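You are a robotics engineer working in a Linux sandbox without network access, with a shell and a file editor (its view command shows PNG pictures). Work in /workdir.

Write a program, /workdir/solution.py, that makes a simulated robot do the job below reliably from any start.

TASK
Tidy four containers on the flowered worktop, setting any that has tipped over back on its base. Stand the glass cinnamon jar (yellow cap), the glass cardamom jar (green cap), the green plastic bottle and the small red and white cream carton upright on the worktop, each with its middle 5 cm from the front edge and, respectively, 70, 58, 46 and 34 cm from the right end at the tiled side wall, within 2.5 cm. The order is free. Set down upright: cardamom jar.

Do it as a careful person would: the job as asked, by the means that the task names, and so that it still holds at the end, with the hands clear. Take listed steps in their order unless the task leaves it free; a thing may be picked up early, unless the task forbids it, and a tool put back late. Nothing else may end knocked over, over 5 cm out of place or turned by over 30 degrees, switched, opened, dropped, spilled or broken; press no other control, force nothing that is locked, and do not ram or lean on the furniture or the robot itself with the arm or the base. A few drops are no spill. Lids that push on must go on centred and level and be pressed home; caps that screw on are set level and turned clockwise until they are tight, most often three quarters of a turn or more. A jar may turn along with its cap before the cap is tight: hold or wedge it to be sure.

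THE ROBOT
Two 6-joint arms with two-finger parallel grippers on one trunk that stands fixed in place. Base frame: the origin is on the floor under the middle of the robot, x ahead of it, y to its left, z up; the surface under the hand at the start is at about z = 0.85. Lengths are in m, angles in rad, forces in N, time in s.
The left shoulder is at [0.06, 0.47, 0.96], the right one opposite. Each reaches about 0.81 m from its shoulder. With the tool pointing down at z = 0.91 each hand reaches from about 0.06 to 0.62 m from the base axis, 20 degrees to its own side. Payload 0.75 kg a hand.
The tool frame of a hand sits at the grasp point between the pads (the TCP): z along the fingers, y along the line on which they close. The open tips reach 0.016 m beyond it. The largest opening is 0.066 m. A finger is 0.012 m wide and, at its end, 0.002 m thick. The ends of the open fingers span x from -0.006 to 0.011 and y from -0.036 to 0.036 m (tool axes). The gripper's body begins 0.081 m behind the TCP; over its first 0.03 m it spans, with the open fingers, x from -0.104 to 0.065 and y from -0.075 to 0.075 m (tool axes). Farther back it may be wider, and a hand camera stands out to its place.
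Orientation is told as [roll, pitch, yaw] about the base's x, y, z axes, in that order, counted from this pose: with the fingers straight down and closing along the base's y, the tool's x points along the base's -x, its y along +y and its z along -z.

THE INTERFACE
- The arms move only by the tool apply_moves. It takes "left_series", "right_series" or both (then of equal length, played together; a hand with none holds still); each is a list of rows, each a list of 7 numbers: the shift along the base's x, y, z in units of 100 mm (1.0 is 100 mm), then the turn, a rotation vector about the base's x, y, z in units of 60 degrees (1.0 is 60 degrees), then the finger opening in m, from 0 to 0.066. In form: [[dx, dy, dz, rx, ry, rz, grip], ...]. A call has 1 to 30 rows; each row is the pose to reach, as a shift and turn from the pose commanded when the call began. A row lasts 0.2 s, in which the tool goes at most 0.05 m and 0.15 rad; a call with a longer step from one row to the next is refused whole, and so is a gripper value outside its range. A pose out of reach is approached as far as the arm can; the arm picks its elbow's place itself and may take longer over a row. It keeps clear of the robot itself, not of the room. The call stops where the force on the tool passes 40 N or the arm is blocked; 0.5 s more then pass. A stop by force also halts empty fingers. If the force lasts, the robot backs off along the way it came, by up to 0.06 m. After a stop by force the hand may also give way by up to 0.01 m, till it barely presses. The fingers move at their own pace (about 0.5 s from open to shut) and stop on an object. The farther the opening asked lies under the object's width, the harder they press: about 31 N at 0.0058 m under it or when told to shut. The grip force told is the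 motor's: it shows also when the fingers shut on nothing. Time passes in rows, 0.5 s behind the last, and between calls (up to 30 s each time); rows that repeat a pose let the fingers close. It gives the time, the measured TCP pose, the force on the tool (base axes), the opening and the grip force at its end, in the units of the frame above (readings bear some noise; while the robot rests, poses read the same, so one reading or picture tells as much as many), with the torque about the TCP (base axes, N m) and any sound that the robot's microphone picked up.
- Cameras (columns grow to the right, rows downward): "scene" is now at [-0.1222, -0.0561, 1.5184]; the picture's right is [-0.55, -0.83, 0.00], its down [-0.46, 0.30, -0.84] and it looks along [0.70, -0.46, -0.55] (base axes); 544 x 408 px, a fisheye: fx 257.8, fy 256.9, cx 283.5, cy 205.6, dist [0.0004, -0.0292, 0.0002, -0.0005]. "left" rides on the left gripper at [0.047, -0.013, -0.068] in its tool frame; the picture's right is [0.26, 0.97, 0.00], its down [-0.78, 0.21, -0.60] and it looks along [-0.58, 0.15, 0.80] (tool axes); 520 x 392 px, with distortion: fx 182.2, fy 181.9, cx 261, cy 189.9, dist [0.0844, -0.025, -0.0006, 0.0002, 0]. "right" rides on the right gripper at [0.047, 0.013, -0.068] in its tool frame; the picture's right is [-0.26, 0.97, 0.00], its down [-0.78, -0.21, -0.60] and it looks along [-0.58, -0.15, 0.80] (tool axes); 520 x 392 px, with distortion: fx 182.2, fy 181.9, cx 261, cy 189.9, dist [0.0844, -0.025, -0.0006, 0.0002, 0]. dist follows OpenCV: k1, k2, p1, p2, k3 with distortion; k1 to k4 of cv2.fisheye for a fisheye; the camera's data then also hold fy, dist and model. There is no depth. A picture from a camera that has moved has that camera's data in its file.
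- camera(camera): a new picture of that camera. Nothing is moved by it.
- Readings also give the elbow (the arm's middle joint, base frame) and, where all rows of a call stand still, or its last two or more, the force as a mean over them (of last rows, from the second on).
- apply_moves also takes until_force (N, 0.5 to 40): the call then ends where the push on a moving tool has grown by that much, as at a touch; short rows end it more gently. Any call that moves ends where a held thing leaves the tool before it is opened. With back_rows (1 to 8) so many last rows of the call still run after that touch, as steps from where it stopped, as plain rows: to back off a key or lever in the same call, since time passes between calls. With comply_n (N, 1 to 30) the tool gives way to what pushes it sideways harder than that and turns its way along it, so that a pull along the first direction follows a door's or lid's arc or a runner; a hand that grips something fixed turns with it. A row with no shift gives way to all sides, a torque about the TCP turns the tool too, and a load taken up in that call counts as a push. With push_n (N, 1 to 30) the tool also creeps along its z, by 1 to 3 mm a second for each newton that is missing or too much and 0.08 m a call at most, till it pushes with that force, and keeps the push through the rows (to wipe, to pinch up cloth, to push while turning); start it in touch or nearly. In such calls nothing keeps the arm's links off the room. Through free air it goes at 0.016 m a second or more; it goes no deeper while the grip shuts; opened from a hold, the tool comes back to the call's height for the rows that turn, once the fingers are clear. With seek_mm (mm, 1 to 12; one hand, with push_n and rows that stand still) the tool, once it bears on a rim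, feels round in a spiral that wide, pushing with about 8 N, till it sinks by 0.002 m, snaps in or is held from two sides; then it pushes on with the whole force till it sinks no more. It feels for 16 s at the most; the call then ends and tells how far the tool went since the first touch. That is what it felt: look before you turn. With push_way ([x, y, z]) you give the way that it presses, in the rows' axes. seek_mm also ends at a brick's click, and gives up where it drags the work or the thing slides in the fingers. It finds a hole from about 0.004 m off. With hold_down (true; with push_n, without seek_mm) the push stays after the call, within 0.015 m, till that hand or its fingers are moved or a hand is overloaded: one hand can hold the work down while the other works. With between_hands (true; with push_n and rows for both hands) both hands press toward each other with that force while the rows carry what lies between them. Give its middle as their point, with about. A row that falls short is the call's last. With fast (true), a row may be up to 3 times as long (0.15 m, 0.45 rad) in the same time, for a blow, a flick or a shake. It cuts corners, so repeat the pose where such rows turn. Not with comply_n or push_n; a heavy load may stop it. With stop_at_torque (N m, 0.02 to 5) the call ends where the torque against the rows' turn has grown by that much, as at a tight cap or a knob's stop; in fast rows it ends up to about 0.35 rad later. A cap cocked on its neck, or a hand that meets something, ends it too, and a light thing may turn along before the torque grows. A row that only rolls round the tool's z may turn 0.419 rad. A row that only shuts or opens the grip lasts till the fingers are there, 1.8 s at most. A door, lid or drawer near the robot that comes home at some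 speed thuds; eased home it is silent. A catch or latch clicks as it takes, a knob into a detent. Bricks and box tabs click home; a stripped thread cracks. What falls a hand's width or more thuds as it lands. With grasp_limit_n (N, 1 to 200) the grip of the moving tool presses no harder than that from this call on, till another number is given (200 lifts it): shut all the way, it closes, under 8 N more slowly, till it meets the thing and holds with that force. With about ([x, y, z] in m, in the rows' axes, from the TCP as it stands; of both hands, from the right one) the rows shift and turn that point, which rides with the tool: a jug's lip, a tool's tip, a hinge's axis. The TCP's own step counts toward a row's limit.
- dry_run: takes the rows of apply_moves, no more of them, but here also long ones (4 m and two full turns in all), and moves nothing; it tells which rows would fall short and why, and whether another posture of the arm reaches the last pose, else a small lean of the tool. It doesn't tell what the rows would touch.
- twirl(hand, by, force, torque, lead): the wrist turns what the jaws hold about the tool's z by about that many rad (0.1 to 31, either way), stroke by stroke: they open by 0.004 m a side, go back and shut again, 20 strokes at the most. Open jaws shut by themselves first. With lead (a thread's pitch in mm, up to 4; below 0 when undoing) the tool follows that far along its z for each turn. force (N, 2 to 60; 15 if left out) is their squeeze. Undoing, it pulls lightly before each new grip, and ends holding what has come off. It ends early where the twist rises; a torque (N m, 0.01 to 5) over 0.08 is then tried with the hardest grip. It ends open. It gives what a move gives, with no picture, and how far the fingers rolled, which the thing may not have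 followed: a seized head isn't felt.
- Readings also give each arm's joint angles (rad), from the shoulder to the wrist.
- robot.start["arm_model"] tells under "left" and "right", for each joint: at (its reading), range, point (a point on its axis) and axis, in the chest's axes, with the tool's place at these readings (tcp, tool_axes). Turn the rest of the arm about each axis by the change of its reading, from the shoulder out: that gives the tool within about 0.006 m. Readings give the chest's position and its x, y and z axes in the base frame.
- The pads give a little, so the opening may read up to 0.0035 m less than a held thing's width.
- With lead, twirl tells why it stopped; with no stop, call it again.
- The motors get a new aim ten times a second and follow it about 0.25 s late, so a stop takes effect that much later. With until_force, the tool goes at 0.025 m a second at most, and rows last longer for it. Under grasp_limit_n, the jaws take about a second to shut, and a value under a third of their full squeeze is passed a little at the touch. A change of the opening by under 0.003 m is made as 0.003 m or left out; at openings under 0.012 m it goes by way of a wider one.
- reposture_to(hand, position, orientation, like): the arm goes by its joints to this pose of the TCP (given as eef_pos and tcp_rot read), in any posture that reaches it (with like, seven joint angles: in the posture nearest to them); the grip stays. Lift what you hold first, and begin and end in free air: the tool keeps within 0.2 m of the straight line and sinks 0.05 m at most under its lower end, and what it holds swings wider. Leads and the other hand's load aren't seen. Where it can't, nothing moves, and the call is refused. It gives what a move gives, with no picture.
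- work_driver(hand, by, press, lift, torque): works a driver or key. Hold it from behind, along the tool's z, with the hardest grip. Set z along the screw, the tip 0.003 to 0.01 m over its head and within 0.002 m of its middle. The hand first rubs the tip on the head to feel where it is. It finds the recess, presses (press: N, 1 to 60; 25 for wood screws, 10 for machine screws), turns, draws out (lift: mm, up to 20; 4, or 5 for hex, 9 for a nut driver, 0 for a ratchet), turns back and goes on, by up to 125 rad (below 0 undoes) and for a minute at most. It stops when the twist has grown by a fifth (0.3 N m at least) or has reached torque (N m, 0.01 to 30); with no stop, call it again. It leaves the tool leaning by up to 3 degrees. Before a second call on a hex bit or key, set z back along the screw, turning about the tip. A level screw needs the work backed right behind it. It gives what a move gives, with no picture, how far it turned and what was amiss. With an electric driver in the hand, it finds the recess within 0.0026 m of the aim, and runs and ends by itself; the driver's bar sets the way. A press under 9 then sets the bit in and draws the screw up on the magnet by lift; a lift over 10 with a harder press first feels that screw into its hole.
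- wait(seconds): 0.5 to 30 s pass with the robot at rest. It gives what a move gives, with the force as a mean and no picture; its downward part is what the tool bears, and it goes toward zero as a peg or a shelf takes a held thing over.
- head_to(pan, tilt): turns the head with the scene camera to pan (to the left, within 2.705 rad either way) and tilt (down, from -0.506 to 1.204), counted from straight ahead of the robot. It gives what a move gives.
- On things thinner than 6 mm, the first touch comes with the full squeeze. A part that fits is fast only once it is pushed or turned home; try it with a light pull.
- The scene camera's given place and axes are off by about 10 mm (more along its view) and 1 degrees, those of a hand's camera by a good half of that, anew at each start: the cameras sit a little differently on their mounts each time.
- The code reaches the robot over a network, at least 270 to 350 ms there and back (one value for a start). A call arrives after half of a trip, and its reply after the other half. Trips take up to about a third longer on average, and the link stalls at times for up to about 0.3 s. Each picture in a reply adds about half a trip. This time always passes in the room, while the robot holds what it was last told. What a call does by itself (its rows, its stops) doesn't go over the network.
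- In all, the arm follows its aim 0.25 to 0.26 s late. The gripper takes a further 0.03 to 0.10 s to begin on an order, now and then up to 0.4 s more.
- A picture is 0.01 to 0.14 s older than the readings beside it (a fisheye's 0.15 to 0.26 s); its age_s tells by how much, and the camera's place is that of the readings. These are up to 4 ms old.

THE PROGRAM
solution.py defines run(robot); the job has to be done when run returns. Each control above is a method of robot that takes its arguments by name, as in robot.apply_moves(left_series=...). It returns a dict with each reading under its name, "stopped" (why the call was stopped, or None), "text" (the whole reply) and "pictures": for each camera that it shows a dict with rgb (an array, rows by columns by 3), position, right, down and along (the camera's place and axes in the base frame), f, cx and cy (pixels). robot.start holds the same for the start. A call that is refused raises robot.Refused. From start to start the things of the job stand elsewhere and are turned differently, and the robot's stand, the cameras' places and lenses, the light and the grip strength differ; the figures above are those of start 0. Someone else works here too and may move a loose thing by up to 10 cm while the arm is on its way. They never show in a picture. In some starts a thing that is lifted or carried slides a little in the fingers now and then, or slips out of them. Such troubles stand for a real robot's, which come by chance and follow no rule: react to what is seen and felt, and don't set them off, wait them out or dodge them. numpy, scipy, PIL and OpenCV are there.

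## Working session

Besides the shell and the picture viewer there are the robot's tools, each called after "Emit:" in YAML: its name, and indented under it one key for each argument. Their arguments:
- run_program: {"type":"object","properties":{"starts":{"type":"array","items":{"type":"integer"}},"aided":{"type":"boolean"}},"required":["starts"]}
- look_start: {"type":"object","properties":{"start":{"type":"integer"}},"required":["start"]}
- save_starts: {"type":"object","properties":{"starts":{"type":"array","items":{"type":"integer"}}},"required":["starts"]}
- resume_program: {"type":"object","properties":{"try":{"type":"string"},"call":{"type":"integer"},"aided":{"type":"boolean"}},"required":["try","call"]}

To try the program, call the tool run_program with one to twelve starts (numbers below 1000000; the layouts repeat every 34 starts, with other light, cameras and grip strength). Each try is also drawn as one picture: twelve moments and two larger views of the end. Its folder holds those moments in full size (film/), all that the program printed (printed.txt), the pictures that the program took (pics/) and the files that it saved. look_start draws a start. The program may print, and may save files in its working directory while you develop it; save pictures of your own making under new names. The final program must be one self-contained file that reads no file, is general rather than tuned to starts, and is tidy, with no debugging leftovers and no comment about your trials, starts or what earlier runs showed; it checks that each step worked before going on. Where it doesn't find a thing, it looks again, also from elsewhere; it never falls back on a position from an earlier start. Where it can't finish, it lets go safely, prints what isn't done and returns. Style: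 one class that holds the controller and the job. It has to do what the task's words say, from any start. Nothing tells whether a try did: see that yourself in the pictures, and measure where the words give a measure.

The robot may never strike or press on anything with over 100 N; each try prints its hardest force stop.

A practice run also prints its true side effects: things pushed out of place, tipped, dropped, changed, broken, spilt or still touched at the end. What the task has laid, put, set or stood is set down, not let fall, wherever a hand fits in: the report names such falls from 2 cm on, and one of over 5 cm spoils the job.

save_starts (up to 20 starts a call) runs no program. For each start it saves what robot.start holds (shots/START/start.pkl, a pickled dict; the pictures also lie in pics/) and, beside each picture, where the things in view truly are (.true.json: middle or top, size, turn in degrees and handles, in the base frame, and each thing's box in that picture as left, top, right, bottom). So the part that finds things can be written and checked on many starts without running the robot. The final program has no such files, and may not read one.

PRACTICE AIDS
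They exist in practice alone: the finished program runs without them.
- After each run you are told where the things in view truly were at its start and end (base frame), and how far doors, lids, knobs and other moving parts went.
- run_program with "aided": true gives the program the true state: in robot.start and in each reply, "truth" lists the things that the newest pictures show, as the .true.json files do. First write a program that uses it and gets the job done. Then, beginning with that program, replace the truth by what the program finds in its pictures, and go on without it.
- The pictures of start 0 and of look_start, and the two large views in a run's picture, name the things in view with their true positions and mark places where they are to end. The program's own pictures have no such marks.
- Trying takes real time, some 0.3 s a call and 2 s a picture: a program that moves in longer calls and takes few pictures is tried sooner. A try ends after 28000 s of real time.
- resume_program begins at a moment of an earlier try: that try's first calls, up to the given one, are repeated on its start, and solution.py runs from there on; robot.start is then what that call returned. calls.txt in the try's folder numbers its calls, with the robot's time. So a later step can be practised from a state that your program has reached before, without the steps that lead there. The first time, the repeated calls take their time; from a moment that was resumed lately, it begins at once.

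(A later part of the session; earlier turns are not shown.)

```bash
cd /workdir; sed -n 1,500p dev/core.py
```

```text
"""Stand four containers in a row along the front edge of the flowered worktop.

The head camera is calibrated by turning the head. It measures the worktop's
corner and draws a map of the cloth. Hand pictures are matched to that map,
which tells where the hands truly are. The containers are found by fitting
coloured shapes to the pictures. Each one is gripped, righted just above the
worktop, lowered until it bears, let go and measured again. One that has been
moved or has slipped is looked for anew; where it then lies awkwardly, it is
turned first, or a neighbour is stood aside for the while.

Poses are 4 x 4 matrices in the base frame; lengths are in m, angles in rad.
"""
import itertools
from contextlib import contextmanager
from types import SimpleNamespace as Record

import cv2
import numpy as np
from numpy.linalg import inv, norm
from scipy.ndimage import gaussian_filter1d, map_coordinates
from scipy.optimize import least_squares, minimize
from scipy.spatial.transform import Rotation


class WorktopTidier:
    """The controller of both arms and the job that they do."""

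    # The job. Places on the worktop count from its front right corner.
    TOP = 0.85
    FROM_EDGE = 0.05
    TOLERANCE = 0.025
    NEAR_ENOUGH = 0.014                # leaves a margin for errors of measurement
    MOST_MOVES = 20
    MOVE_COST, MOST_COST = 1.5, 14.0   # of one more move; of any plan worth trying

    # Containers, the most conspicuous first. The key is the colour to search for, with its
    # height; squeeze limits the grip (N); rolls is how far one may roll when it lies. A profile
    # runs from the base up: height, half width, half depth, and the look up to the next height.
    CONTAINERS = (
        dict(name="green bottle", from_wall=0.46, square=False, key=("green", 0.125),
             grip_at=0.202, grip_width=0.030, squeeze=200, heavy=True, rolls=0.0,
             profile=((0, .035, .022, "green"), (.014, .039, .025, "labelled"),
                      (.092, .039, .025, "green"), (.130, .039, .025, "green"),
                      (.195, .013, .013, "pale"), (.196, .015, .015, "pale"),
                      (.213, .015, .015, "pale"), (.225, .008, .008, None))),
        dict(name="cream carton", from_wall=0.34, square=True, key=("yellow", 0.132),
             grip_at=0.088, grip_width=0.057, squeeze=15, heavy=False, rolls=0.0,
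             profile=((0, .0285, .0285, "printed"), (.056, .0285, .0285, "lettered"),
                      (.120, .0285, .0285, "red"), (.121, .0285, .0285, None),
                      (.121, .015, .015, "clear"), (.126, .0135, .0135, "yellow"),
                      (.137, .0135, .0135, None))),
        dict(name="cinnamon jar", from_wall=0.70, square=False, key=("yellow", 0.096),
             grip_at=0.057, grip_width=0.043, squeeze=200, heavy=False, rolls=0.1,
             profile=((0, .0215, .0215, "brown"), (.074, .0215, .0215, "clear"),
                      (.085, .0195, .0195, "yellow"), (.103, .0195, .0195, None))),
        dict(name="cardamom jar", from_wall=0.58, square=False, key=("green", 0.096),
             grip_at=0.057, grip_width=0.043, squeeze=200, heavy=False, rolls=0.1,
             profile=((0, .0215, .0215, "olive"), (.074, .0215, .0215, "clear"),
                      (.085, .0195, .0195, "green"), (.103, .0195, .0195, None))),
    )
    LOOKS = (None, "yellow", "green", "red", "clear", "pale", "labelled", "printed",
             "lettered", "brown", "olive")
    # The share of a vivid look that has to be seen for its container to count as present.
    VIVID = np.array([dict(yellow=0.3, green=0.3, printed=0.15, red=0.05).get(look, 0)
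                      for look in LOOKS])

    # Boxes (two corners, from the worktop's corner) that the arms stay out of.
    KEEP_OUT = np.array([
        [[-1.0, -1.0, -1.0], [1.0, 0.0, 2.0]],     # side wall
        [[0.48, -1.0, -1.0], [1.0, 3.0, 0.29]],    # microwave and the back row
        [[0.28, 0.85, -1.0], [1.0, 3.0, 0.35]],    # blender and crockery
        [[0.33, -1.0, -1.0], [1.0, 0.06, 0.21]],   # plugs and their leads
    ])
    CELL = 0.002          # of the map of the cloth
    LITTER_HEIGHT = 0.016

    # Joints: heading, upper arm from the vertical, elbow bend, forearm roll, wrist
    # bend, tool roll. A nearly straight elbow would read its friction as a great force.
    JOINT_LOW = np.array([-2.3, -1.3, 0.50, -2.9, 0.20, -2.98])
    JOINT_HIGH = np.array([2.3, 1.35, 2.70, 2.9, 2.15, 2.98])
    JOINT_EASE = np.array([0.2, 0.2, 0.45, 0.3, 0.25, 0.2])
    PARKED = np.array([0.0, -0.45, 1.25, 0.0, 1.35, 0.0])
    # Where a hand looks from: ahead of, inward of and above its shoulder; lean and roll.
    LOOKOUTS = ((.24, .20, .16, .25, 0.0), (.31, .22, .11, -.1, -.8), (.22, .37, .05, .1, -.2),
                (.20, .36, .16, -.2, .9))
    TOOL_DOWN = np.diag([-1.0, 1.0, -1.0, 1.0])
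    OPEN = 0.066
    PAD = (0.002, 0.0, 0.003)          # middle of the pads, tool frame
    FREE, LADEN, GENTLE = (0.04, 0.12), (0.012, 0.06), (0.008, 0.04)    # m and rad a row
    HOVER, NEAR = 0.085, 0.045         # stops on the way to a grip
    CARRY_HEIGHT = 0.012
    LEAST_GAP, EASY_GAP = 0.004, 0.03

    # The hand in its tool frame; for a finger, y counts outward from its pad.
    FINGER_OUTLINE = np.array([[.016, .0156, -.0155], [.0101, 0, .016],
                               [-.0002, 0, .016], [-.0188, .0052, -.0355]])
    FINGER_BALLS = np.array([
        [x, y, z, radius] for xs, y, z, radius in (
            ((.001, .009), .0015, .0145, .0015), ((-.001, .009), .004, .004, .004),
            ((-.003, .009), .008, -.012, .007), ((-.007, .009), .015, -.032, .012),
            ((-.008, .008), .023, -.055, .019), ((-.012, .012), .021, -.080, .021))
        for x in xs])
    BODY_BALLS = np.array(
        [[x, y, -.102, .022] for x in (-.018, .018) for y in (-.045, -.015, .015, .045)]
        + [[0, 0, -.135, .04], [0, 0, -.17, .04], [-.05, 0, -.125, .025],
           [-.083, 0, -.115, .03], [.035, 0, -.10, .018]])

    def __init__(self, robot):
        self.robot = robot
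        self.state = robot.start
        self.random = np.random.default_rng(0)
        self.arms = [self.make_arm(side) for side in ("right", "left")]
        self.things = [self.make_thing(spec) for spec in self.CONTAINERS]
        self.head_mount = np.eye(4)
        self.white = {}
        self.corner = None
        self.in_doubt = True
        self.current = None
        self.cells = self.cloth_sum = self.cloth_weight = self.litter = None

    def make_arm(self, side):
        model = self.state["arm_model"][side]
        points = np.array([*np.array(model["point"])[[1, 3, 5]], model["tcp"]])
        camera = self.make_view(self.state["pictures"][side])
        camera.pose = inv(self.read_pose(side)) @ camera.pose
        return Record(side=side, shoulder=self.shift(points[0] + self.state["chest position"]),
                      links=norm(np.diff(points, axis=0), axis=1), camera=camera,
                      mount=None, error=np.zeros(18), sightings=[], lag=np.zeros(6),
                      grip=self.OPEN, held=None, hold=None)

    def make_thing(self, spec):
        thing = Record(**spec, pose=None, goal=None, failures=0)
        thing.sections = np.array([section[:3] for section in thing.profile])
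        thing.looks = [self.LOOKS.index(section[3]) for section in thing.profile[:-1]]
        angles = np.linspace(0, 2 * np.pi, 16, endpoint=False)
        circle = np.column_stack([np.cos(angles), np.sin(angles)])
        body = circle / abs(circle).max(axis=1, keepdims=True) if thing.square else circle
        thing.rings = np.array([[[x * wide, y * deep, height]
                                 for x, y in (body if wide > 0.02 else circle)]
                                for height, wide, deep in thing.sections])
        heights = thing.sections[:, 0]
        thing.skin = self.resample(thing.rings.reshape(len(heights), -1), heights,
                                   np.linspace(0, heights[-1], 9)).reshape(-1, 3)
        thing.middle = np.array([0, 0, heights[-1] / 2])
        thing.radius = thing.sections[:, 2].max()
        return thing

    # ------------------------------------------------------------------ geometry

    @staticmethod
    def shift(offset):
        offset = np.asarray(offset, float)
        pose = np.tile(np.eye(4), offset.shape[:-1] + (1, 1))
        pose[..., :3, 3] = offset
        return pose

    @staticmethod
    def rotation(vector):
        vector = np.asarray(vector, float)
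        pose = np.tile(np.eye(4), (vector.size // 3, 1, 1))
        pose[:, :3, :3] = Rotation.from_rotvec(vector.reshape(-1, 3)).as_matrix()
        return pose.reshape(vector.shape[:-1] + (4, 4))

    def turn(self, axis, angle):
        return self.rotation(np.multiply.outer(angle, np.eye(3)["xyz".index(axis)]))

    def motion(self, six):
        """The pose given by a shift and a rotation vector."""
        return self.shift(six[:3]) @ self.rotation(six[3:])

    @staticmethod
    def difference(pose, origin):
        """Shift and rotation vector, in base axes, that lead from origin to pose."""
        turn = pose[..., :3, :3] @ np.swapaxes(origin[..., :3, :3], -1, -2)
        return np.concatenate([pose[..., :3, 3] - origin[..., :3, 3],
                               Rotation.from_matrix(turn).as_rotvec()], axis=-1)

    @staticmethod
    def apply(pose, points):
        """Points moved by one pose, or a list of points by each of many poses."""
        offset = pose[:3, 3] if pose.ndim == 2 else pose[..., None, :3, 3]
        return np.asarray(points) @ np.swapaxes(pose[..., :3, :3], -1, -2) + offset

    @staticmethod
    def ramp(value, zero, one):
        return np.clip((value - zero) / (one - zero), 0, 1)

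    def grid(self, frame, xs, ys):
        x, y = np.meshgrid(xs, ys, indexing="ij")
        return self.apply(frame, np.stack([x, y, np.zeros_like(x)], axis=-1))

    # ------------------------------------------------------------------- cameras

    def make_view(self, picture):
        pose = self.shift(picture["position"])
        axes = np.column_stack([picture[axis] for axis in ("right", "down", "along")])
        pose[:3, :3] = Rotation.from_matrix(axes).as_matrix()
        fisheye = picture.get("model") == "fisheye"
        return Record(rgb=picture["rgb"], pose=pose, fisheye=fisheye, zoom=4 if fisheye else 1,
                      focal=np.array([picture["f"], picture.get("fy", picture["f"])]),
                      centre=np.array([picture["cx"], picture["cy"]]),
                      dist=np.array(picture.get("dist", np.zeros(5)), float))

    @staticmethod
    def changed(record, **fields):
        return Record(**{**vars(record), **fields})

    @staticmethod
    def project(view, points):
        """Pixels of points, and whether they lie in the picture."""
        x, y, z = np.moveaxis((points - view.pose[:3, 3]) @ view.pose[:3, :3], -1, 0)
        k, off_axis = view.dist, np.hypot(x, y) + 1e-12
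        angle = np.arctan2(off_axis, z)
        if view.fisheye:
            s = angle ** 2
            gain = angle * (1 + s * (k[0] + s * (k[1] + s * (k[2] + s * k[3])))) / off_axis
            x, y = x * gain, y * gain
        else:
            z = np.maximum(z, off_axis / 1.9)
            x, y = x / z, y / z
            s = x * x + y * y
            gain = 1 + s * (k[0] + s * (k[1] + s * k[4])) + 2 * (k[2] * y + k[3] * x)
            x, y = x * gain + k[3] * s, y * gain + k[2] * s
        u, v = x * view.focal[0] + view.centre[0], y * view.focal[1] + view.centre[1]
        rows, columns = view.rgb.shape[:2]
        inside = (angle < 1.06) & (u >= 0) & (u <= columns - 1) & (v >= 0) & (v <= rows - 1)
        return np.stack([u, v], axis=-1), inside

    def on_level(self, view, pixels, height=0.0):
        """Where the rays of pixels meet the level at this height over the worktop."""
        flat = ((np.asarray(pixels, float) - view.centre) / view.focal).reshape(-1, 1, 2)
        undistort = cv2.fisheye.undistortPoints if view.fisheye else cv2.undistortPoints
        flat = undistort(flat, np.eye(3), view.dist)[:, 0]
        rays = np.column_stack([flat, np.ones(len(flat))]) @ view.pose[:3, :3].T
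        eye = view.pose[:3, 3]
        return eye + rays * (self.TOP + height - eye[2]) / np.minimum(rays[:, 2:], -1e-6)

    def sample(self, view, image, cells):
        """An image of the view spread over a grid of points, and where it is valid."""
        pixels, inside = self.project(view, cells)
        return cv2.remap(image, pixels.astype(np.float32), None, cv2.INTER_LINEAR), inside

    @staticmethod
    def blur(image, sigma):
        return cv2.GaussianBlur(image.astype(np.float32), (0, 0), sigma)

    @staticmethod
    def grow(mask, size):
        return cv2.dilate(mask.astype(np.uint8), np.ones((size, size), np.uint8)) > 0

    def photo(self, camera):
        return self.make_view(self.robot.camera(camera=camera)["pictures"][camera])

    def scene_view(self):
        """A new head picture, with the arms masked."""
        view = self.photo("scene")
        view.pose = view.pose @ self.head_mount
        hidden = np.zeros(view.rgb.shape[:2], np.uint8)
        for arm in self.arms:
            centres, radii = self.balls(arm, self.joints(arm), self.opening(arm))
            sizes = view.focal[0] * radii / norm(centres - view.pose[:3, 3], axis=1)
            for (u, v), size in zip(self.project(view, centres)[0], sizes):
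                cv2.circle(hidden, (round(u), round(v)), round(1.15 * size + 1), 1, -1)
        view.free = hidden == 0
        return self.read_colours(view, "scene")

    def rest(self, arm):
        """Wait until the arm and its fingers stand still."""
        for _ in range(4):
            before = np.append(self.joints(arm), self.opening(arm))
            self.state = self.robot.wait(seconds=0.5)
            if abs(np.append(self.joints(arm), self.opening(arm)) - before).max() < 0.004:
                break

    def hand_photo(self, arm):
        """A hand picture, taken once the arm has come to rest."""
        self.rest(arm)
        photo = self.photo(arm.side)
        photo.joints = self.solve_links(arm, inv(arm.shoulder) @ photo.pose @ inv(arm.camera.pose))
        return photo

    def hand_view(self, arm, photo):
        """A hand picture at the camera's true place, with the fingers masked."""
        view = self.changed(photo, pose=self.tool_pose(arm, photo.joints) @ arm.mount)
        view.free = ~self.finger_mask(arm)
        return self.read_colours(view, arm.side)

    def finger_outline(self, opening, side):
        return (self.FINGER_OUTLINE + [0, opening / 2, 0]) * [1, side, 1]

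    def finger_mask(self, arm):
        view = self.changed(arm.camera, pose=arm.mount)
        mask = np.zeros(view.rgb.shape[:2], np.uint8)
        for side in (-1, 1):
            a, b, c, d = self.project(view, self.finger_outline(self.opening(arm), side))[0]
            wedge = [b + 8 * (a - b), b, c, c + 8 * (d - c), view.centre + [side * 2000, 2000]]
            cv2.fillPoly(mask, [np.array(wedge, np.int32)], 1)
        mask[int(0.86 * len(mask)):] = 1
        return self.grow(mask, 7)

    def read_colours(self, view, camera):
        """Give the view, for each pixel and look, the evidence (-1 to 1) of that look."""
        if camera not in self.white:
            colours, inside = self.sample(view, view.rgb * view.free[..., None], self.cells)
            colours = colours[inside & (colours.min(axis=-1) > 0)]
            order = np.argsort(colours.min(axis=1))
            self.white[camera] = np.median(colours[order[len(order) // 2:]], axis=0)
        colour = (view.rgb / self.white[camera] + 0.03).astype(np.float32)
        r, g, b = np.moveaxis(np.log(colour), -1, 0)
        redness, warmth, light = r - g, (r + g) / 2 - b, colour.max(axis=-1)
        ramp = self.ramp
        glare = 0.25 * ramp(light, .8, 1.15)
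        yellow = (ramp(warmth + glare, .4, .75) * ramp(redness, .02, .14)
                  * ramp(warmth + glare - 2 * redness, 0, .2))
        green = ramp(redness, -.12, -.36) * ramp(warmth, -.08, .05) * ramp(warmth + redness, .3, .1)
        red = ramp(redness, .15, .5) * ramp(warmth, 0, .12) * (1 - yellow)
        brown = (ramp(redness, .07, .2) * ramp(redness, .7, .5) * ramp(warmth, .05, .17)
                 * ramp(light, .27, .36) * (1 - yellow))
        olive = (ramp(warmth, .1, .26) * ramp(warmth, .65, .5) * ramp(abs(redness + .08), .14, .06)
                 * ramp(light, .75, .58))
        pale = ramp(np.hypot(redness, warmth), .2, .08)
        stripe = ramp(warmth, .12, .22) * ramp(light, .62, .78) * ramp(redness, .08, .03)
        label = (ramp(abs(redness), .25, .15) * ramp(warmth, -.12, -.04) * (1 - stripe)
                 * (0.46 + 0.08 * ramp(light, .85, .65)))
        likeness = dict(
            yellow=yellow, green=green, red=red, pale=0.5 * pale, labelled=green + 0.55 * pale,
            printed=red + 0.5 * np.maximum(pale, ramp(redness, .05, .15) * (1 - red)),
            lettered=0.55 * pale + 0.4 * ramp(redness, .05, .15) * (1 - pale) * (warmth > -.05),
            brown=np.maximum(brown, label), olive=np.maximum(olive, label))
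        # The robot is grey: what is vivid within its mask lies in front of it or beside it.
        vivid = self.blur((yellow + green + red) * (light > 0.3), 1) > 0.6
        view.area = (view.free | vivid) * self.pixel_weight(view)
        view.evidence = np.stack([(2 * np.minimum(likeness.get(look, 0.5), 1) - 1) * view.area
                                  for look in self.LOOKS], axis=-1)
        view.dark = (light < 0.42) & (warmth > -0.05)
        return view

    def pixel_weight(self, view):
        """About the area, in cm^2, that a pixel covers; the blurred head camera counts less."""
        size = 100 * max(view.pose[2, 3] - self.TOP, 0.14) / view.focal[0]
        if view.fisheye:
            front = self.grid(self.corner, [-0.015, -0.25], np.linspace(0, 1.1, 12))
            cupboards = self.project(view, np.vstack([front[0], front[1, ::-1]]))[0]
            return cv2.fillPoly(np.full(view.free.shape, 0.6 * size ** 2),
                                [cupboards.astype(np.int32)], 0)
        v, u = np.indices(view.rgb.shape[:2])
        slant = (np.hypot(u - view.centre[0], v - view.centre[1]) / view.focal[0]) ** 2
        return size ** 2 / (1 + slant)

    # --------------------------------------------------------------- calibration

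    def measure_worktop(self):
        """Calibrate the head camera and find the worktop's corner; True if that worked."""
        for pan in (-0.2, -0.4, 0.0):
            views = []
            for aside, tilt in ((0.6, 0.9), (0, 0.35), (-0.7, 0.9), (0, 1.2), (0, 0.9)):
                self.robot.head_to(pan=pan + aside, tilt=tilt)
                views.append(self.photo("scene"))
            home = views.pop()
            rough = self.find_corner(home)
            if rough is not None:
                self.head_mount = self.fit_head_mount(home, views, rough)
                self.corner = self.find_corner(self.changed(home, pose=home.pose @ self.head_mount))
            if self.corner is not None:
                self.cells = self.grid(self.corner, np.arange(0, 0.49, self.CELL),
                                       np.arange(0, 1.15, self.CELL))
                self.cloth_sum = np.zeros(self.cells.shape, np.float32)
                self.cloth_weight = np.zeros(self.cells.shape[:2], np.float32)
                for thing in self.things:
                    thing.goal = self.corner @ self.shift([self.FROM_EDGE, thing.from_wall, 0])
                return True
        return False

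    def find_corner(self, view):
        """The frame of the corner where the front edge meets the side wall, or None."""
        image = view.rgb.astype(np.float32) + 5
        xs, ys = np.arange(0.08, 0.65, 0.001), np.arange(-0.4, 0.3, 0.005)

        def frame(yaw):
            return self.shift([0, 0, self.TOP]) @ self.turn("z", yaw)

        def across(yaw):
            return np.median(self.sample(view, image, self.grid(frame(yaw), xs, ys))[0], axis=1)

        # The stripes run along the edge. Coming from the robot, the brown cupboards and
        # the slab's grey front are alike in red, and the cloth is much lighter.
        yaw = max(np.arange(-0.2, 0.2, 0.0025), key=lambda a: np.diff(across(a), axis=0).var())
        red, green, _ = across(yaw).T
        light = np.convolve(green > 0.73 * np.percentile(green, 90), np.ones(40), "valid")
        begin = np.argmax(light == 40)
        edge = xs[np.argmax(gaussian_filter1d(red, 2, order=1)
                            * (abs(xs - xs[begin] - 0.01) < 0.025))]

        # The yellow stripes end at the wall, where there is a dark joint.
        ys = np.arange(-0.3, -1.0, -0.001)
        strip = self.grid(frame(yaw), edge + np.arange(0.01, 0.25, 0.002), ys)
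        r, g, b = np.moveaxis(np.log(self.sample(view, image, strip)[0] + 1), -1, 0)
        stripes = np.argsort(np.median((r - b)[:, :250], axis=1))[-30:]
        yellow = np.percentile((r - b)[stripes], 70, axis=0)
        on_cloth, on_wall = np.percentile(yellow, [85, 25])
        end = np.argmax(np.cumsum(np.sign(yellow - (on_cloth + on_wall) / 2) + 0.3))
        if begin == 0 or on_cloth - on_wall < 0.1 or not 30 < end < len(ys) - 30:
            return None
        joint = gaussian_filter1d(np.median(g, axis=0), 3, order=2)
        wall = ys[end - 8 + np.argmax(joint[end - 8:end + 12])]
        return frame(yaw) @ self.shift([edge, wall, 0])

    def fit_head_mount(self, home, others, corner):
        """The camera's offset on the head that makes the cloth agree in all pictures."""
        cell, margin = 0.003, 0.1
        frame = corner @ self.shift([-margin, -margin, 0])
        cells = self.grid(frame, np.arange(0, 0.7, cell), np.arange(0, 1.6, cell))
        spread = np.array([0.012, 0.012, 0.02, 0.02, 0.02, 0.02])

        def pattern(view):
            grey, inside = self.sample(view, np.log(view.rgb.mean(axis=-1) + 12), cells)
            detail = 128 + 250 * (self.blur(grey, 1) - self.blur(grey, 6))
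            return np.clip(detail, 0, 255).astype(np.uint8), ~self.grow(~inside, 29)

        def pixels(view, spots):
            flat = np.column_stack([spots[:, ::-1] * cell, np.zeros(len(spots))])
            return self.project(view, self.apply(frame, flat))[0]

        def mounted(view, offset):
            return self.changed(view, pose=view.pose @ self.motion(offset))

        def misfit(offset, matches):
            errors = [self.project(mounted(view, offset),
                                   self.on_level(mounted(home, offset), here))[0] - there
                      for view, here, there in matches]
            return np.append(np.concatenate(errors) / 0.2, offset / spread)

        bare = self.bare_cloth(self.apply(inv(corner), cells), 0.03)
        offset = np.zeros(6)
        for levels in (2, 1, 0):
            first, valid = pattern(mounted(home, offset))
            spots = cv2.goodFeaturesToTrack(first, 400, 0.002, 7, blockSize=9,
                                            mask=(bare & valid).astype(np.uint8))[:, 0]
            matches = []
            for view in others:
                second, valid = pattern(mounted(view, offset))
                found, good, _ = cv2.calcOpticalFlowPyrLK(first, second, spots, None,
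                                                          winSize=(21, 21), maxLevel=levels)
                good = (good[:, 0] > 0) & valid[tuple(spots.astype(int).T[::-1])]
                if good.any():
                    matches.append((view, pixels(mounted(home, offset), spots[good]),
                                    pixels(mounted(view, offset), found[good])))
            offset = least_squares(misfit, offset, args=(matches,), x_scale=spread,
                                   loss="soft_l1" if levels == 2 else "cauchy").x
        return self.motion(offset)

    def bare_cloth(self, places, margin):
        """Which places, counted from the corner, lie clear of the edge and the fittings."""
        return (places[..., 0] > margin) & (self.room_gap(places) > margin)

    @staticmethod
    def calibrated(arm):
        return len(arm.sightings) >= 2

    def calibrate_hand(self, arm, photos):
        """Learn where the hand truly is from where its camera sees the cloth."""
        arm.mount = self.fit_hand_mount(arm, [view.rgb for view in (arm.camera, *photos)])
        for photo in photos:
            pose = self.match_cloth(self.hand_view(arm, photo), tries=3 if arm.sightings else 16)
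            if pose is not None:
                arm.sightings.append((photo.joints, pose @ inv(arm.mount)))
                self.fit_arm(arm)

    def fit_hand_mount(self, arm, images):
        """The hand camera's true pose in the tool frame, from the open fingers' outline."""
        points, ahead = [], []
        for side in (-1, 1):
            corners = self.finger_outline(self.opening(arm), side)
            for a, b, count in zip(corners, corners[1:], (12, 4, 14)):
                for share in (np.arange(count) + 1) / (count + 1):
                    points.append(a + share * (b - a))
                    ahead.append(a + (share + 0.01 * side) * (b - a))
        points, camera = np.array(points), arm.camera
        along = self.project(camera, np.array(ahead))[0] - self.project(camera, points)[0]
        outward = along[:, ::-1] * [-1, 1] / norm(along, axis=1, keepdims=True)
        grey = np.mean(images, axis=(0, 3))

        def contrast(image, pixels, reach):
            outer, inner = (map_coordinates(image, (pixels + way * outward).T[::-1], order=1,
                                            mode="nearest").T for way in (reach, -reach))
            return outer - inner

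        def outline(offset):
            view = self.changed(camera, pose=camera.pose @ self.motion(offset))
            return self.project(view, points)[0]

        def misfit(offset, edges):
            return np.append(((outline(offset) - edges) * outward).sum(axis=1) / 0.3,
                             offset / 0.007)

        shifts = 0.0015 * np.array(list(itertools.product(range(-9, 10), range(-9, 10),
                                                          range(-18, 19))))
        pixels = self.project(camera, points - (shifts @ camera.pose[:3, :3].T)[:, None])[0]
        merit = np.clip(contrast(self.blur(np.log(grey + 10), 1.5), pixels, 3), -0.1, 0.6)
        offset = np.append(shifts[merit.mean(axis=1).argmax()], np.zeros(3))
```

```bash
cd /workdir; sed -n 500,980p dev/core.py
```

```text
        offset = np.append(shifts[merit.mean(axis=1).argmax()], np.zeros(3))
        for _ in range(3):
            pixels = outline(offset) + np.linspace(-4, 4, 41)[:, None, None] * outward
            sharpest = contrast(self.blur(grey, 0.8), pixels, 1).argmax(axis=0)
            offset = least_squares(misfit, offset, loss="cauchy", x_scale=0.003,
                                   args=(pixels[sharpest, np.arange(len(points))],)).x
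        return camera.pose @ self.motion(offset)

    def open_cloth(self, view):
        """The pixels that neither the robot nor a container covers."""
        covered = np.zeros(view.free.shape, bool)
        for thing in self.found():
            covered |= self.silhouette(view, thing)
        return view.free & ~self.grow(covered, 5 if view.fisheye else 13)

    def map_cloth(self, view):
        """Add a head picture to the map of the cloth and note the small things on it."""
        colours, inside = self.sample(view, np.log(view.rgb + np.float32(15)), self.cells)
        seen = self.sample(view, self.open_cloth(view).astype(np.float32), self.cells)[0] > 0.99
        seen &= inside & self.bare_cloth(self.apply(inv(self.corner), self.cells), 0.008)
        self.cloth_sum[seen] = 0.5 * self.cloth_sum[seen] + colours[seen]
        self.cloth_weight[seen] = 0.5 * self.cloth_weight[seen] + 1
        dark = seen & (self.sample(view, view.dark.astype(np.float32), self.cells)[0] > 0.7)
        self.litter = self.CELL * cv2.distanceTransform((~dark).astype(np.uint8), cv2.DIST_L2, 3)

    def match_cloth(self, view, tries):
        """The camera pose at which a hand picture agrees with the map, or None."""
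        usable = self.open_cloth(view).astype(np.float32)
        guess = view.pose
        for _ in range(tries):
            pose, agreement = guess, 0
            for sigma, stride in ((10, 5), (5, 3), (2.5, 2), (1.5, 1)):
                moved = self.changed(view, pose=pose)
                pose, agreement = self.align(moved, usable, guess, sigma, stride)
            if agreement > 0.83:
                return pose
            guess = view.pose @ self.rotation(self.random.normal(0, 0.04, 3))
        return None

    def align(self, view, usable, guess, sigma, stride):
        """Gauss-Newton steps on the camera pose at one level of detail."""
        cells, weight = self.cells[::stride, ::stride], self.blur(self.cloth_weight, 0.4 * stride)
        cloth = self.blur(self.cloth_sum, 0.4 * stride) / (weight[..., None] + 1e-6)
        cloth, mapped = cloth[::stride, ::stride], self.cloth_weight[::stride, ::stride] > 0
        image = np.log(self.blur(view.rgb, 0.6 + 0.6 * stride) + 15)
        prior = np.diag(np.repeat([0.01, 0.05], 3) ** -2.0)

        def detail(colours, mask):
            fine, coarse = (self.blur(colours * mask[..., None], s)
                            / (self.blur(mask, s)[..., None] + 1e-6)
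                            for s in (sigma / stride, 4 * sigma / stride))
            return fine - coarse

        for _ in range(2 + stride):
            seen, inside = self.sample(view, np.dstack([image, usable]), cells)
            rays = cells - view.pose[:3, 3]
            sharp = (rays ** 2).sum(axis=-1) < -0.007 * view.focal[0] * rays[..., 2]
            mask = inside & mapped & sharp & (seen[..., 3] > 0.99)
            inner = ~self.grow(~mask, 3)
            if inner.sum() * stride ** 2 < 1500:
                return view.pose, 0
            a, b = detail(seen[..., :3], mask), detail(cloth, mask)
            a *= b[inner].std() / a[inner].std()
            dx, dy = (slope[inner] for slope in
                      np.gradient((a + b) / 2, self.CELL * stride, axis=(0, 1)))
            rays = (rays[inner] @ self.corner[:3, :3])[:, None]
            slope = np.stack([dx, dy, -(dx * rays[..., 0] + dy * rays[..., 1]) / rays[..., 2]], -1)
            axes = self.corner[:3, :3].T
            jacobian = np.dstack([slope @ axes, np.cross(rays, slope) @ axes]).reshape(-1, 6)
            error = (a - b)[inner].ravel()
            noise = max(1.5 * np.median(abs(error)), 0.01)
            weighted = jacobian.T / ((noise ** 2 + (error / 4) ** 2) * 40 * (sigma / stride) ** 2)
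            step = 1.2 * np.linalg.solve(
                weighted @ jacobian + prior,
                weighted @ error - prior @ self.difference(view.pose, guess))
            view.pose = self.nudged(view.pose, step)
        return view.pose, np.corrcoef(a[inner].ravel(), b[inner].ravel())[0, 1]

    def nudged(self, pose, six, about=(0, 0, 0)):
        """The pose shifted and turned, in base axes, about one of its own points."""
        pivot = self.apply(pose, about)
        return self.shift(pivot) @ self.motion(six) @ self.shift(-pivot) @ pose

    def fit_arm(self, arm):
        """Fit the offsets of joints, shoulder and tool to the sightings."""
        joints, poses = (np.array(column) for column in zip(*arm.sightings))
        noise = np.repeat([0.001, 0.004], 3)
        spread = np.array([.02, .01, .01, .05, .05, .03, *[.006] * 6, *[.003] * 3, *[.01] * 3])

        def misfit(error):
            model = self.tool_pose(self.changed(arm, error=error), joints)
            return np.append(self.difference(model, poses) / noise, error / spread)

        arm.error = least_squares(misfit, arm.error, x_scale=spread, loss="soft_l1", f_scale=2).x

    # ---------------------------------------------------- finding the containers

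    def found(self, but=None):
        return [thing for thing in self.things if thing.pose is not None and thing is not but]

    @staticmethod
    def upright(pose):
        return pose[2, 2] > 0.9

    def paint(self, view, thing, pose, zoom=1):
        """Draw a container: the rows and columns of its box, and the look of each pixel."""
        pixels, inside = self.project(view, self.apply(pose, thing.rings))
        pixels = (pixels + 0.5) * zoom - 0.5
        size = np.array(view.rgb.shape[1::-1]) * zoom
        low = np.clip(pixels.min(axis=(0, 1)).astype(int), 0, size - 1)
        high = np.clip(pixels.max(axis=(0, 1)).astype(int) + 2, low + 1, size)
        looks = np.zeros((high - low)[::-1], np.uint8)
        if inside.any():
            corners = ((pixels - low) * 16).astype(np.int32)
            eye = (view.pose[:3, 3] - pose[:3, 3]) @ pose[:3, 2]
            heights = thing.sections[:, 0]
            for k in np.argsort(-np.maximum(heights[:-1] - eye, eye - heights[1:])):
                if thing.looks[k]:
                    hull = cv2.convexHull(corners[k:k + 2].reshape(-1, 2))
                    cv2.fillConvexPoly(looks, hull, thing.looks[k], shift=4)
        rows, columns = np.ogrid[low[1]:high[1], low[0]:high[0]]
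        return rows // zoom, columns // zoom, looks

    def silhouette(self, view, thing):
        rows, columns, looks = self.paint(view, thing, thing.pose)
        mask = np.zeros(view.rgb.shape[:2], bool)
        mask[rows, columns] = looks > 0
        return mask

    def support(self, views, thing, pose):
        """The evidence for a container at this pose."""
        return sum(view.evidence[self.paint(view, thing, pose, view.zoom)].sum() / view.zoom ** 2
                   for view in views)

    def shows(self, views, thing, pose):
        """Whether the container's vivid parts are seen at this pose; None if they are hidden."""
        seen = needed = 0.0
        for view in views:
            rows, columns, looks = self.paint(view, thing, pose, view.zoom)
            shares = self.VIVID[looks]
            seen += view.evidence[rows, columns, looks][shares > 0].clip(0).sum() / view.zoom ** 2
            needed += (shares * view.area[rows, columns]).sum() / view.zoom ** 2
        return bool(seen > needed) if needed > 0.5 else None

    def refine(self, views, thing, pose):
        """The best pose near this one that rests on the worktop in the same way."""
        def moved(x):
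            return self.nudged(pose, np.array([x[0], x[1], 0, 0, 0, 20 * x[2]]),
                               (0, 0, 0.8 * thing.key[1]))

        def cost(x):
            drift = 20 * norm(x) + 1000 * max(norm(x[:2]) - 0.025, 0)
            return drift - self.support(views, thing, moved(x))

        return moved(self.descend(cost, np.zeros(3)))

    @staticmethod
    def descend(cost, best):
        for reach in (0.007, -0.003):
            simplex = np.vstack([best, best + reach * np.eye(len(best))])
            best = minimize(cost, best, method="Nelder-Mead", options=dict(
                initial_simplex=simplex, xatol=2e-4, fatol=np.inf, maxfev=120)).x
        return best

    def guesses(self, view, thing):
        """Standing and lying poses that put the container's key colour on a patch of it."""
        look, height = thing.key
        patches = self.blur(view.evidence[..., self.LOOKS.index(look)] > 0,
                            2 if view.fisheye else 6)
        peaks = (patches > 0.2) & (patches == cv2.dilate(patches, np.ones((15, 15), np.uint8)))
        centres = cv2.connectedComponentsWithStats(self.grow(peaks, 7).astype(np.uint8))[3][1:]
        half, radius = np.linspace(0, np.pi, 12, endpoint=False), thing.radius
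        for pixel in centres:
            for tilt, level, yaws in ((0, height, half[::2]), (np.pi / 2, radius, half),
                                      (np.pi / 2, radius, half + np.pi)):
                poses = (self.shift(self.on_level(view, pixel, level)[0]) @ self.turn("z", yaws)
                         @ self.turn("x", tilt) @ self.shift([0, 0, -height]))
                poses = [pose for pose in poses if self.on_worktop(thing, pose)]
                if poses:
                    yield poses

    def on_worktop(self, thing, pose):
        return self.bare_cloth(self.apply(inv(self.corner) @ pose, thing.middle), 0)

    def locate(self, views, thing):
        """Where the views show the container; its last pose if that is hidden; or None."""
        def merit(pose):
            return self.support(views, thing, pose) - self.differs(thing, pose)

        starts = [max(poses, key=merit) for view in views for poses in self.guesses(view, thing)]
        last = [] if thing.pose is None else [thing.pose]
        poses = [self.refine(views, thing, start)
                 for start in sorted(starts, key=merit)[-4:] + last]
        poses = [pose for pose in poses if self.shows(views, thing, pose) and merit(pose) > 0]
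        hidden = [pose for pose in last if self.shows(views, thing, pose) is None]
        return max(poses or hidden, key=merit, default=None)

    def differs(self, thing, pose):
        """Whether a pose is clearly another than the container's last one."""
        ends = np.outer([0, 2], thing.middle)
        return (thing.pose is None or pose is None or
                norm(self.apply(pose, ends) - self.apply(thing.pose, ends), axis=1).max() > 0.02)

    def without(self, view, thing):
        """The view with a container blanked out."""
        rest = ~self.grow(self.silhouette(view, thing), 3)
        return self.changed(view, area=view.area * rest, evidence=view.evidence * rest[..., None])

    def update(self, views):
        """Locate the containers, each in what the former leave; True if none has changed."""
        unchanged = True
        for thing in self.things:
            pose = self.locate(views, thing)
            unchanged &= not self.differs(thing, pose)
            thing.pose = pose
            if pose is not None:
                views = [self.without(view, thing) for view in views]
        return unchanged

    def watch_others(self, view, busy):
        """Follow the containers that have been moved while the hand is busy with one."""
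        view = self.without(view, busy)
        for thing in self.found(but=busy):
            if self.shows([view], thing, thing.pose) is False:
                pose = self.locate([view], thing)
                if pose is not None and self.differs(thing, pose):
                    thing.pose, self.in_doubt = pose, True
            view = self.without(view, thing)

    def survey(self):
        """Look at the worktop with the arms clear; if anything is new, with the hands too."""
        self.park()
        view = self.scene_view()
        if not self.update([view]) or self.in_doubt:
            if not self.cloth_weight.any():
                self.map_cloth(view)
            views = [view for arm in self.arms for view in self.look_around(arm)]
            view = self.scene_view()
            self.update([view, *views])
            self.in_doubt = not all(map(self.calibrated, self.arms))
        self.map_cloth(view)

    def look_around(self, arm):
        """Hand pictures from high over the worktop; the first ones calibrate the hand."""
        inward = -np.sign(arm.shoulder[1, 3])
        photos = []
        for ahead, aside, up, lean, roll in self.LOOKOUTS:
            places = [[ahead, inward * aside, up + extra] for extra in (0, 0.05, 0.1, 0.15)]
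            choices = self.solve(arm, arm.shoulder @ self.shift(places) @ self.turn("y", lean)
                                 @ self.turn("z", inward * roll) @ self.TOOL_DOWN)
            clear = self.possible(choices[None]) & (self.arm_gap(arm, choices) > 0.045)
            if clear.any() and self.travel(arm, choices[clear][0]):
                photos.append(self.hand_photo(arm))
        self.park()
        if not self.calibrated(arm):
            self.calibrate_hand(arm, photos)
        return [self.hand_view(arm, photo) for photo in photos if self.calibrated(arm)]

    def check_hold(self, arm):
        """Measure how the held container sits in the hand; False if it is no longer there.

        It slides and swivels most easily along the pads.
        """
        thing, photo = arm.held, self.hand_photo(arm)
        if self.opening(arm) < 0.008:
            thing.pose, arm.held = self.settled(thing, self.tool_pose(arm) @ arm.hold), None
            return False
        hand, scene = self.hand_view(arm, photo), self.scene_view()
        tool = hand.pose @ inv(arm.mount)
        stiffness = np.array([200, 600, 200, 900, 400, 900])
        nearness = (0.14 / max(hand.pose[2, 3] - self.TOP, 0.14)) ** 2

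        def seated(x):
            return tool @ self.nudged(arm.hold, x * np.repeat([1, 15], 3), (0, 0, thing.grip_at))

        def cost(x):
            return (norm(stiffness * x) - nearness * self.support([hand], thing, seated(x))
                    - 2 * self.support([scene], thing, seated(x)))

        starts = 0.01 * np.array(list(itertools.product(range(-2, 3), [0], range(-1, 3),
                                                        [0], range(-4, 5), [0])))
        fits = [self.descend(cost, start) for start in [np.zeros(6), *sorted(starts, key=cost)[:3]]]
        thing.pose = seated(self.descend(cost, min(fits, key=cost)))
        arm.hold = inv(tool) @ thing.pose
        self.watch_others(scene, thing)
        return True

    # ---------------------------------------------------------------- kinematics

    def read_pose(self, side):
        turn = Rotation.from_euler("xyz", self.state[side + "_tcp_rot"]).as_rotvec()
        return self.shift(self.state[side + "_eef_pos"]) @ self.rotation(turn) @ self.TOOL_DOWN

    def opening(self, arm):
        return self.state[arm.side + "_gripper_width"]

    def upward_force(self, arm):
        return self.state[arm.side + "_ft_force"][2]

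    def joints(self, arm):
        return self.solve_links(arm, inv(arm.shoulder) @ self.read_pose(arm.side))

    def chain(self, arm, joints):
        """Poses of the elbow, the wrist and the tool, seen from the shoulder."""
        q = np.moveaxis(joints, -1, 0)
        upper, fore, hand = (self.shift([0, 0, length]) for length in arm.links)
        elbow = self.turn("z", q[0]) @ self.turn("y", q[1]) @ upper
        wrist = elbow @ self.turn("y", q[2]) @ fore
        tool = wrist @ self.turn("z", q[3]) @ self.turn("y", q[4]) @ self.turn("z", q[5]) @ hand
        return elbow, wrist, tool

    def solve_links(self, arm, tool):
        """The inverse of chain; out of reach, the elbow comes out straight."""
        upper, fore, hand = arm.links
        x, y, z = np.moveaxis(tool[..., :3, 3] - hand * tool[..., :3, 2], -1, 0)
        heading = np.arctan2(y, x)
        bend = np.arccos(np.clip((x * x + y * y + z * z - upper ** 2 - fore ** 2)
                                 / (2 * upper * fore), -1, 1))
        lean = (np.arctan2(np.hypot(x, y), z)
                - np.arctan2(fore * np.sin(bend), upper + fore * np.cos(bend)))
        m = self.turn("y", -lean - bend) @ self.turn("z", -heading) @ tool
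        return np.stack([heading, lean, bend, np.arctan2(m[..., 1, 2], m[..., 0, 2]),
                         np.arccos(np.clip(m[..., 2, 2], -1, 1)),
                         np.arctan2(m[..., 2, 1], -m[..., 2, 0])], axis=-1)

    def tool_pose(self, arm, joints=None):
        """Where the tool truly is at these joint readings (or at the present ones)."""
        joints = self.joints(arm) if joints is None else joints
        return (arm.shoulder @ self.motion(arm.error[6:12])
                @ self.chain(arm, joints + arm.error[:6])[2] @ self.motion(arm.error[12:]))

    def solve(self, arm, pose):
        """The joint readings at which the tool truly has this pose."""
        tool = (inv(arm.shoulder @ self.motion(arm.error[6:12])) @ pose
                @ inv(self.motion(arm.error[12:])))
        return self.solve_links(arm, tool) - arm.error[:6]

    # -------------------------------------------------------------------- motion

    def command(self, arm, steps, **options):
        """Play shifts and turns; True if the arm was neither stopped nor short of reach."""
        rows = [[*(10 * step[:3]).tolist(), *(3 / np.pi * step[3:]).tolist(), arm.grip]
                for step in steps]
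        self.state = self.robot.apply_moves(**{arm.side + "_series": rows}, **options)
        if self.state["stopped"] or "out of reach" in self.state["text"]:
            arm.lag = np.zeros(6)
            return False
        return True

    def set_grip(self, arm, opening, squeeze=200):
        arm.grip = opening
        self.command(arm, np.zeros((4, 6)), grasp_limit_n=squeeze)

    def lead(self, arm, path, friction):
        """The commands that make the soft joints, which trail by their friction, follow a path."""
        reach = norm(self.chain(arm, path)[1][:, :2, 3], axis=1)
        commands = [path[0] + arm.lag]
        for joints, step, radius in zip(path[1:], np.diff(path, axis=0), reach):
            rising = np.array([0.004, -0.002, 0.003, 0.004, 0.005, 0.005])
            falling = -np.array([0.003, 0.006 + 0.06 * radius, 0.012, 0.004, 0.004, 0.005])
            share = friction * self.ramp(abs(step), 0.0002, 0.002)
            arm.lag = arm.lag + share * (np.where(step > 0, rising, falling) - arm.lag)
            commands.append(joints + arm.lag)
        return np.array(commands)

    @staticmethod
    def resample(path, marks, wanted):
        return np.column_stack([np.interp(wanted, marks, column) for column in path.T])

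    def subdivide(self, path, step):
        marks = np.append(0, np.cumsum(abs(np.diff(path, axis=0)).max(axis=1) + 1e-9))
        return self.resample(path, marks, np.linspace(0, marks[-1], int(marks[-1] / step) + 2))

    def follow(self, arm, path, speed, friction=1.0):
        """Move through these joint readings, easing in and out; True if all went well."""
        path = self.subdivide(np.vstack([self.joints(arm), path]), 0.03)
        path = self.lead(arm, path, friction)
        poses = self.chain(arm, path)[2]
        steps = norm(self.difference(poses[1:], poses[:-1]).reshape(-1, 2, 3), axis=2)
        marks = np.append(0, np.cumsum((steps / speed).max(axis=1) + 1e-9))
        ends = np.linspace(0, marks[-1], int(marks[-1] / 24) + 2)
        for begin, end in zip(ends, ends[1:]):
            rows = np.arange(int(end - begin) + 3)
            pace = np.minimum(np.minimum(rows + 1, rows[::-1] + 1), 3)
            shares = np.concatenate([[0], np.cumsum(pace) / pace.sum(), [1, 1, 1]])
            poses = self.chain(arm, self.resample(path, marks, begin + (end - begin) * shares))[2]
            if not self.command(arm, self.difference(poses[1:], poses[0])):
                return False
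        return True

    def line(self, arm, pose):
        """Joint readings along the straight way from the tool's pose to this one."""
        start = self.tool_pose(arm)
        way = self.difference(pose, start)
        return self.solve(arm, np.array([self.nudged(start, way * share)
                                         for share in np.linspace(0, 1, 9)]))

    def reach(self, arm, pose, within=np.inf):
        """Go straight to a pose, then take up what the joints fell short by."""
        path = self.line(arm, pose)
        if not self.possible(path, slack=0.04) or not self.follow(arm, path, self.GENTLE):
            return False
        for _ in range(3):
            if norm(self.difference(pose, self.tool_pose(arm))[:3]) < within:
                break
            joints = self.joints(arm)
            wanted = np.where(abs(path[-1] - joints) > 0.0025, path[-1], joints)
            if not self.follow(arm, wanted, self.GENTLE, friction=0.4):
                return False
        return True

    def travel(self, arm, goal):
        """Take the empty hand to these joint readings by a clear way."""
        start = self.joints(arm)
        if abs(goal - start).max() < 0.08:
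            return True
        shares = self.random.uniform(0, 1, (150, 1))
        vias = (start + shares * (goal - start) + [0, -0.3, 0, 0, 0, 0]
                + self.random.normal(0, 0.3, (150, 6)))
        vias = np.clip(vias, self.JOINT_LOW + self.JOINT_EASE, self.JOINT_HIGH - self.JOINT_EASE)
        vias = np.vstack([(start + goal) / 2, vias])
        lengths = norm(vias - start, axis=1) + norm(vias - goal, axis=1)
        wanted = min(0.04, self.arm_gap(arm, np.array([start, goal])).min() - 0.002)
        best, widest = None, min(wanted, self.LEAST_GAP) - 0.001
        for via in vias[np.argsort(lengths)]:
            path = self.subdivide(np.array([start, via, goal]), 0.04)
            gap = self.arm_gap(arm, path, over_top=0).min()
            if gap > widest:
                best, widest = path, gap
            if gap >= wanted:
                break
        return best is not None and self.follow(arm, best, self.FREE)

    def park(self):
        """Raise both hands out of the head camera's view of the worktop."""
        for arm in self.arms:
            if not self.travel(arm, self.PARKED):
                self.withdraw(arm)
                self.travel(arm, self.PARKED)

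    def backed_off(self, pose, distance):
        """Tool poses back along the fingers and upward, in the plane between the pads."""
        up = np.array([0, 0, 1]) - pose[..., 2:3, 1] * pose[..., :3, 1]
        way = up - pose[..., :3, 2]
        way = way / norm(way, axis=-1, keepdims=True)
        return self.shift(np.multiply.outer(distance, way)) @ pose

    def withdraw(self, arm):
        pose = self.tool_pose(arm)
        return any(self.reach(arm, self.backed_off(pose, distance))
                   for distance in (self.HOVER, self.NEAR))

    # ------------------------------------------------------------------ planning

    def balls(self, arm, joints, opening):
        """Centres and radii of balls that cover the hand and the arm."""
        finger = self.FINGER_BALLS + [0, opening / 2, 0, 0]
        camera = [*self.apply(arm.camera.pose, [0, 0, -0.008]), 0.017]
        hand = np.vstack([finger, finger * [1, -1, 1, 1], self.BODY_BALLS, camera])
        elbow, wrist, _ = self.chain(arm, joints + arm.error[:6])
        back = np.outer(np.linspace(0, -0.25, 7), [0, 0, 1])
        centres = [self.apply(self.tool_pose(arm, joints), hand[:, :3]),
                   self.apply(arm.shoulder @ wrist, back), self.apply(arm.shoulder @ elbow, back)]
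        return np.concatenate(centres, axis=-2), np.append(hand[:, 3], [0.038] * 2 * len(back))

    @staticmethod
    def signed(excess):
        """Distance from a solid, given by how far a point exceeds it along each axis."""
        return norm(np.maximum(excess, 0), axis=0) + np.minimum(np.max(excess, axis=0), 0)

    def room_gap(self, places):
        places = places[..., None, :]
        excess = np.maximum(self.KEEP_OUT[:, 0] - places, places - self.KEEP_OUT[:, 1])
        return self.signed(np.moveaxis(excess, -1, 0)).min(axis=-1)

    def thing_gap(self, thing, pose, points):
        """Distances of points from a container; rough for those that are far from it."""
        points = self.apply(inv(pose), points)
        gaps = norm(points - thing.middle, axis=-1) - thing.middle[2] - 0.01
        near = gaps < 0.09
        x, y, z = points[near].T[..., None]
```

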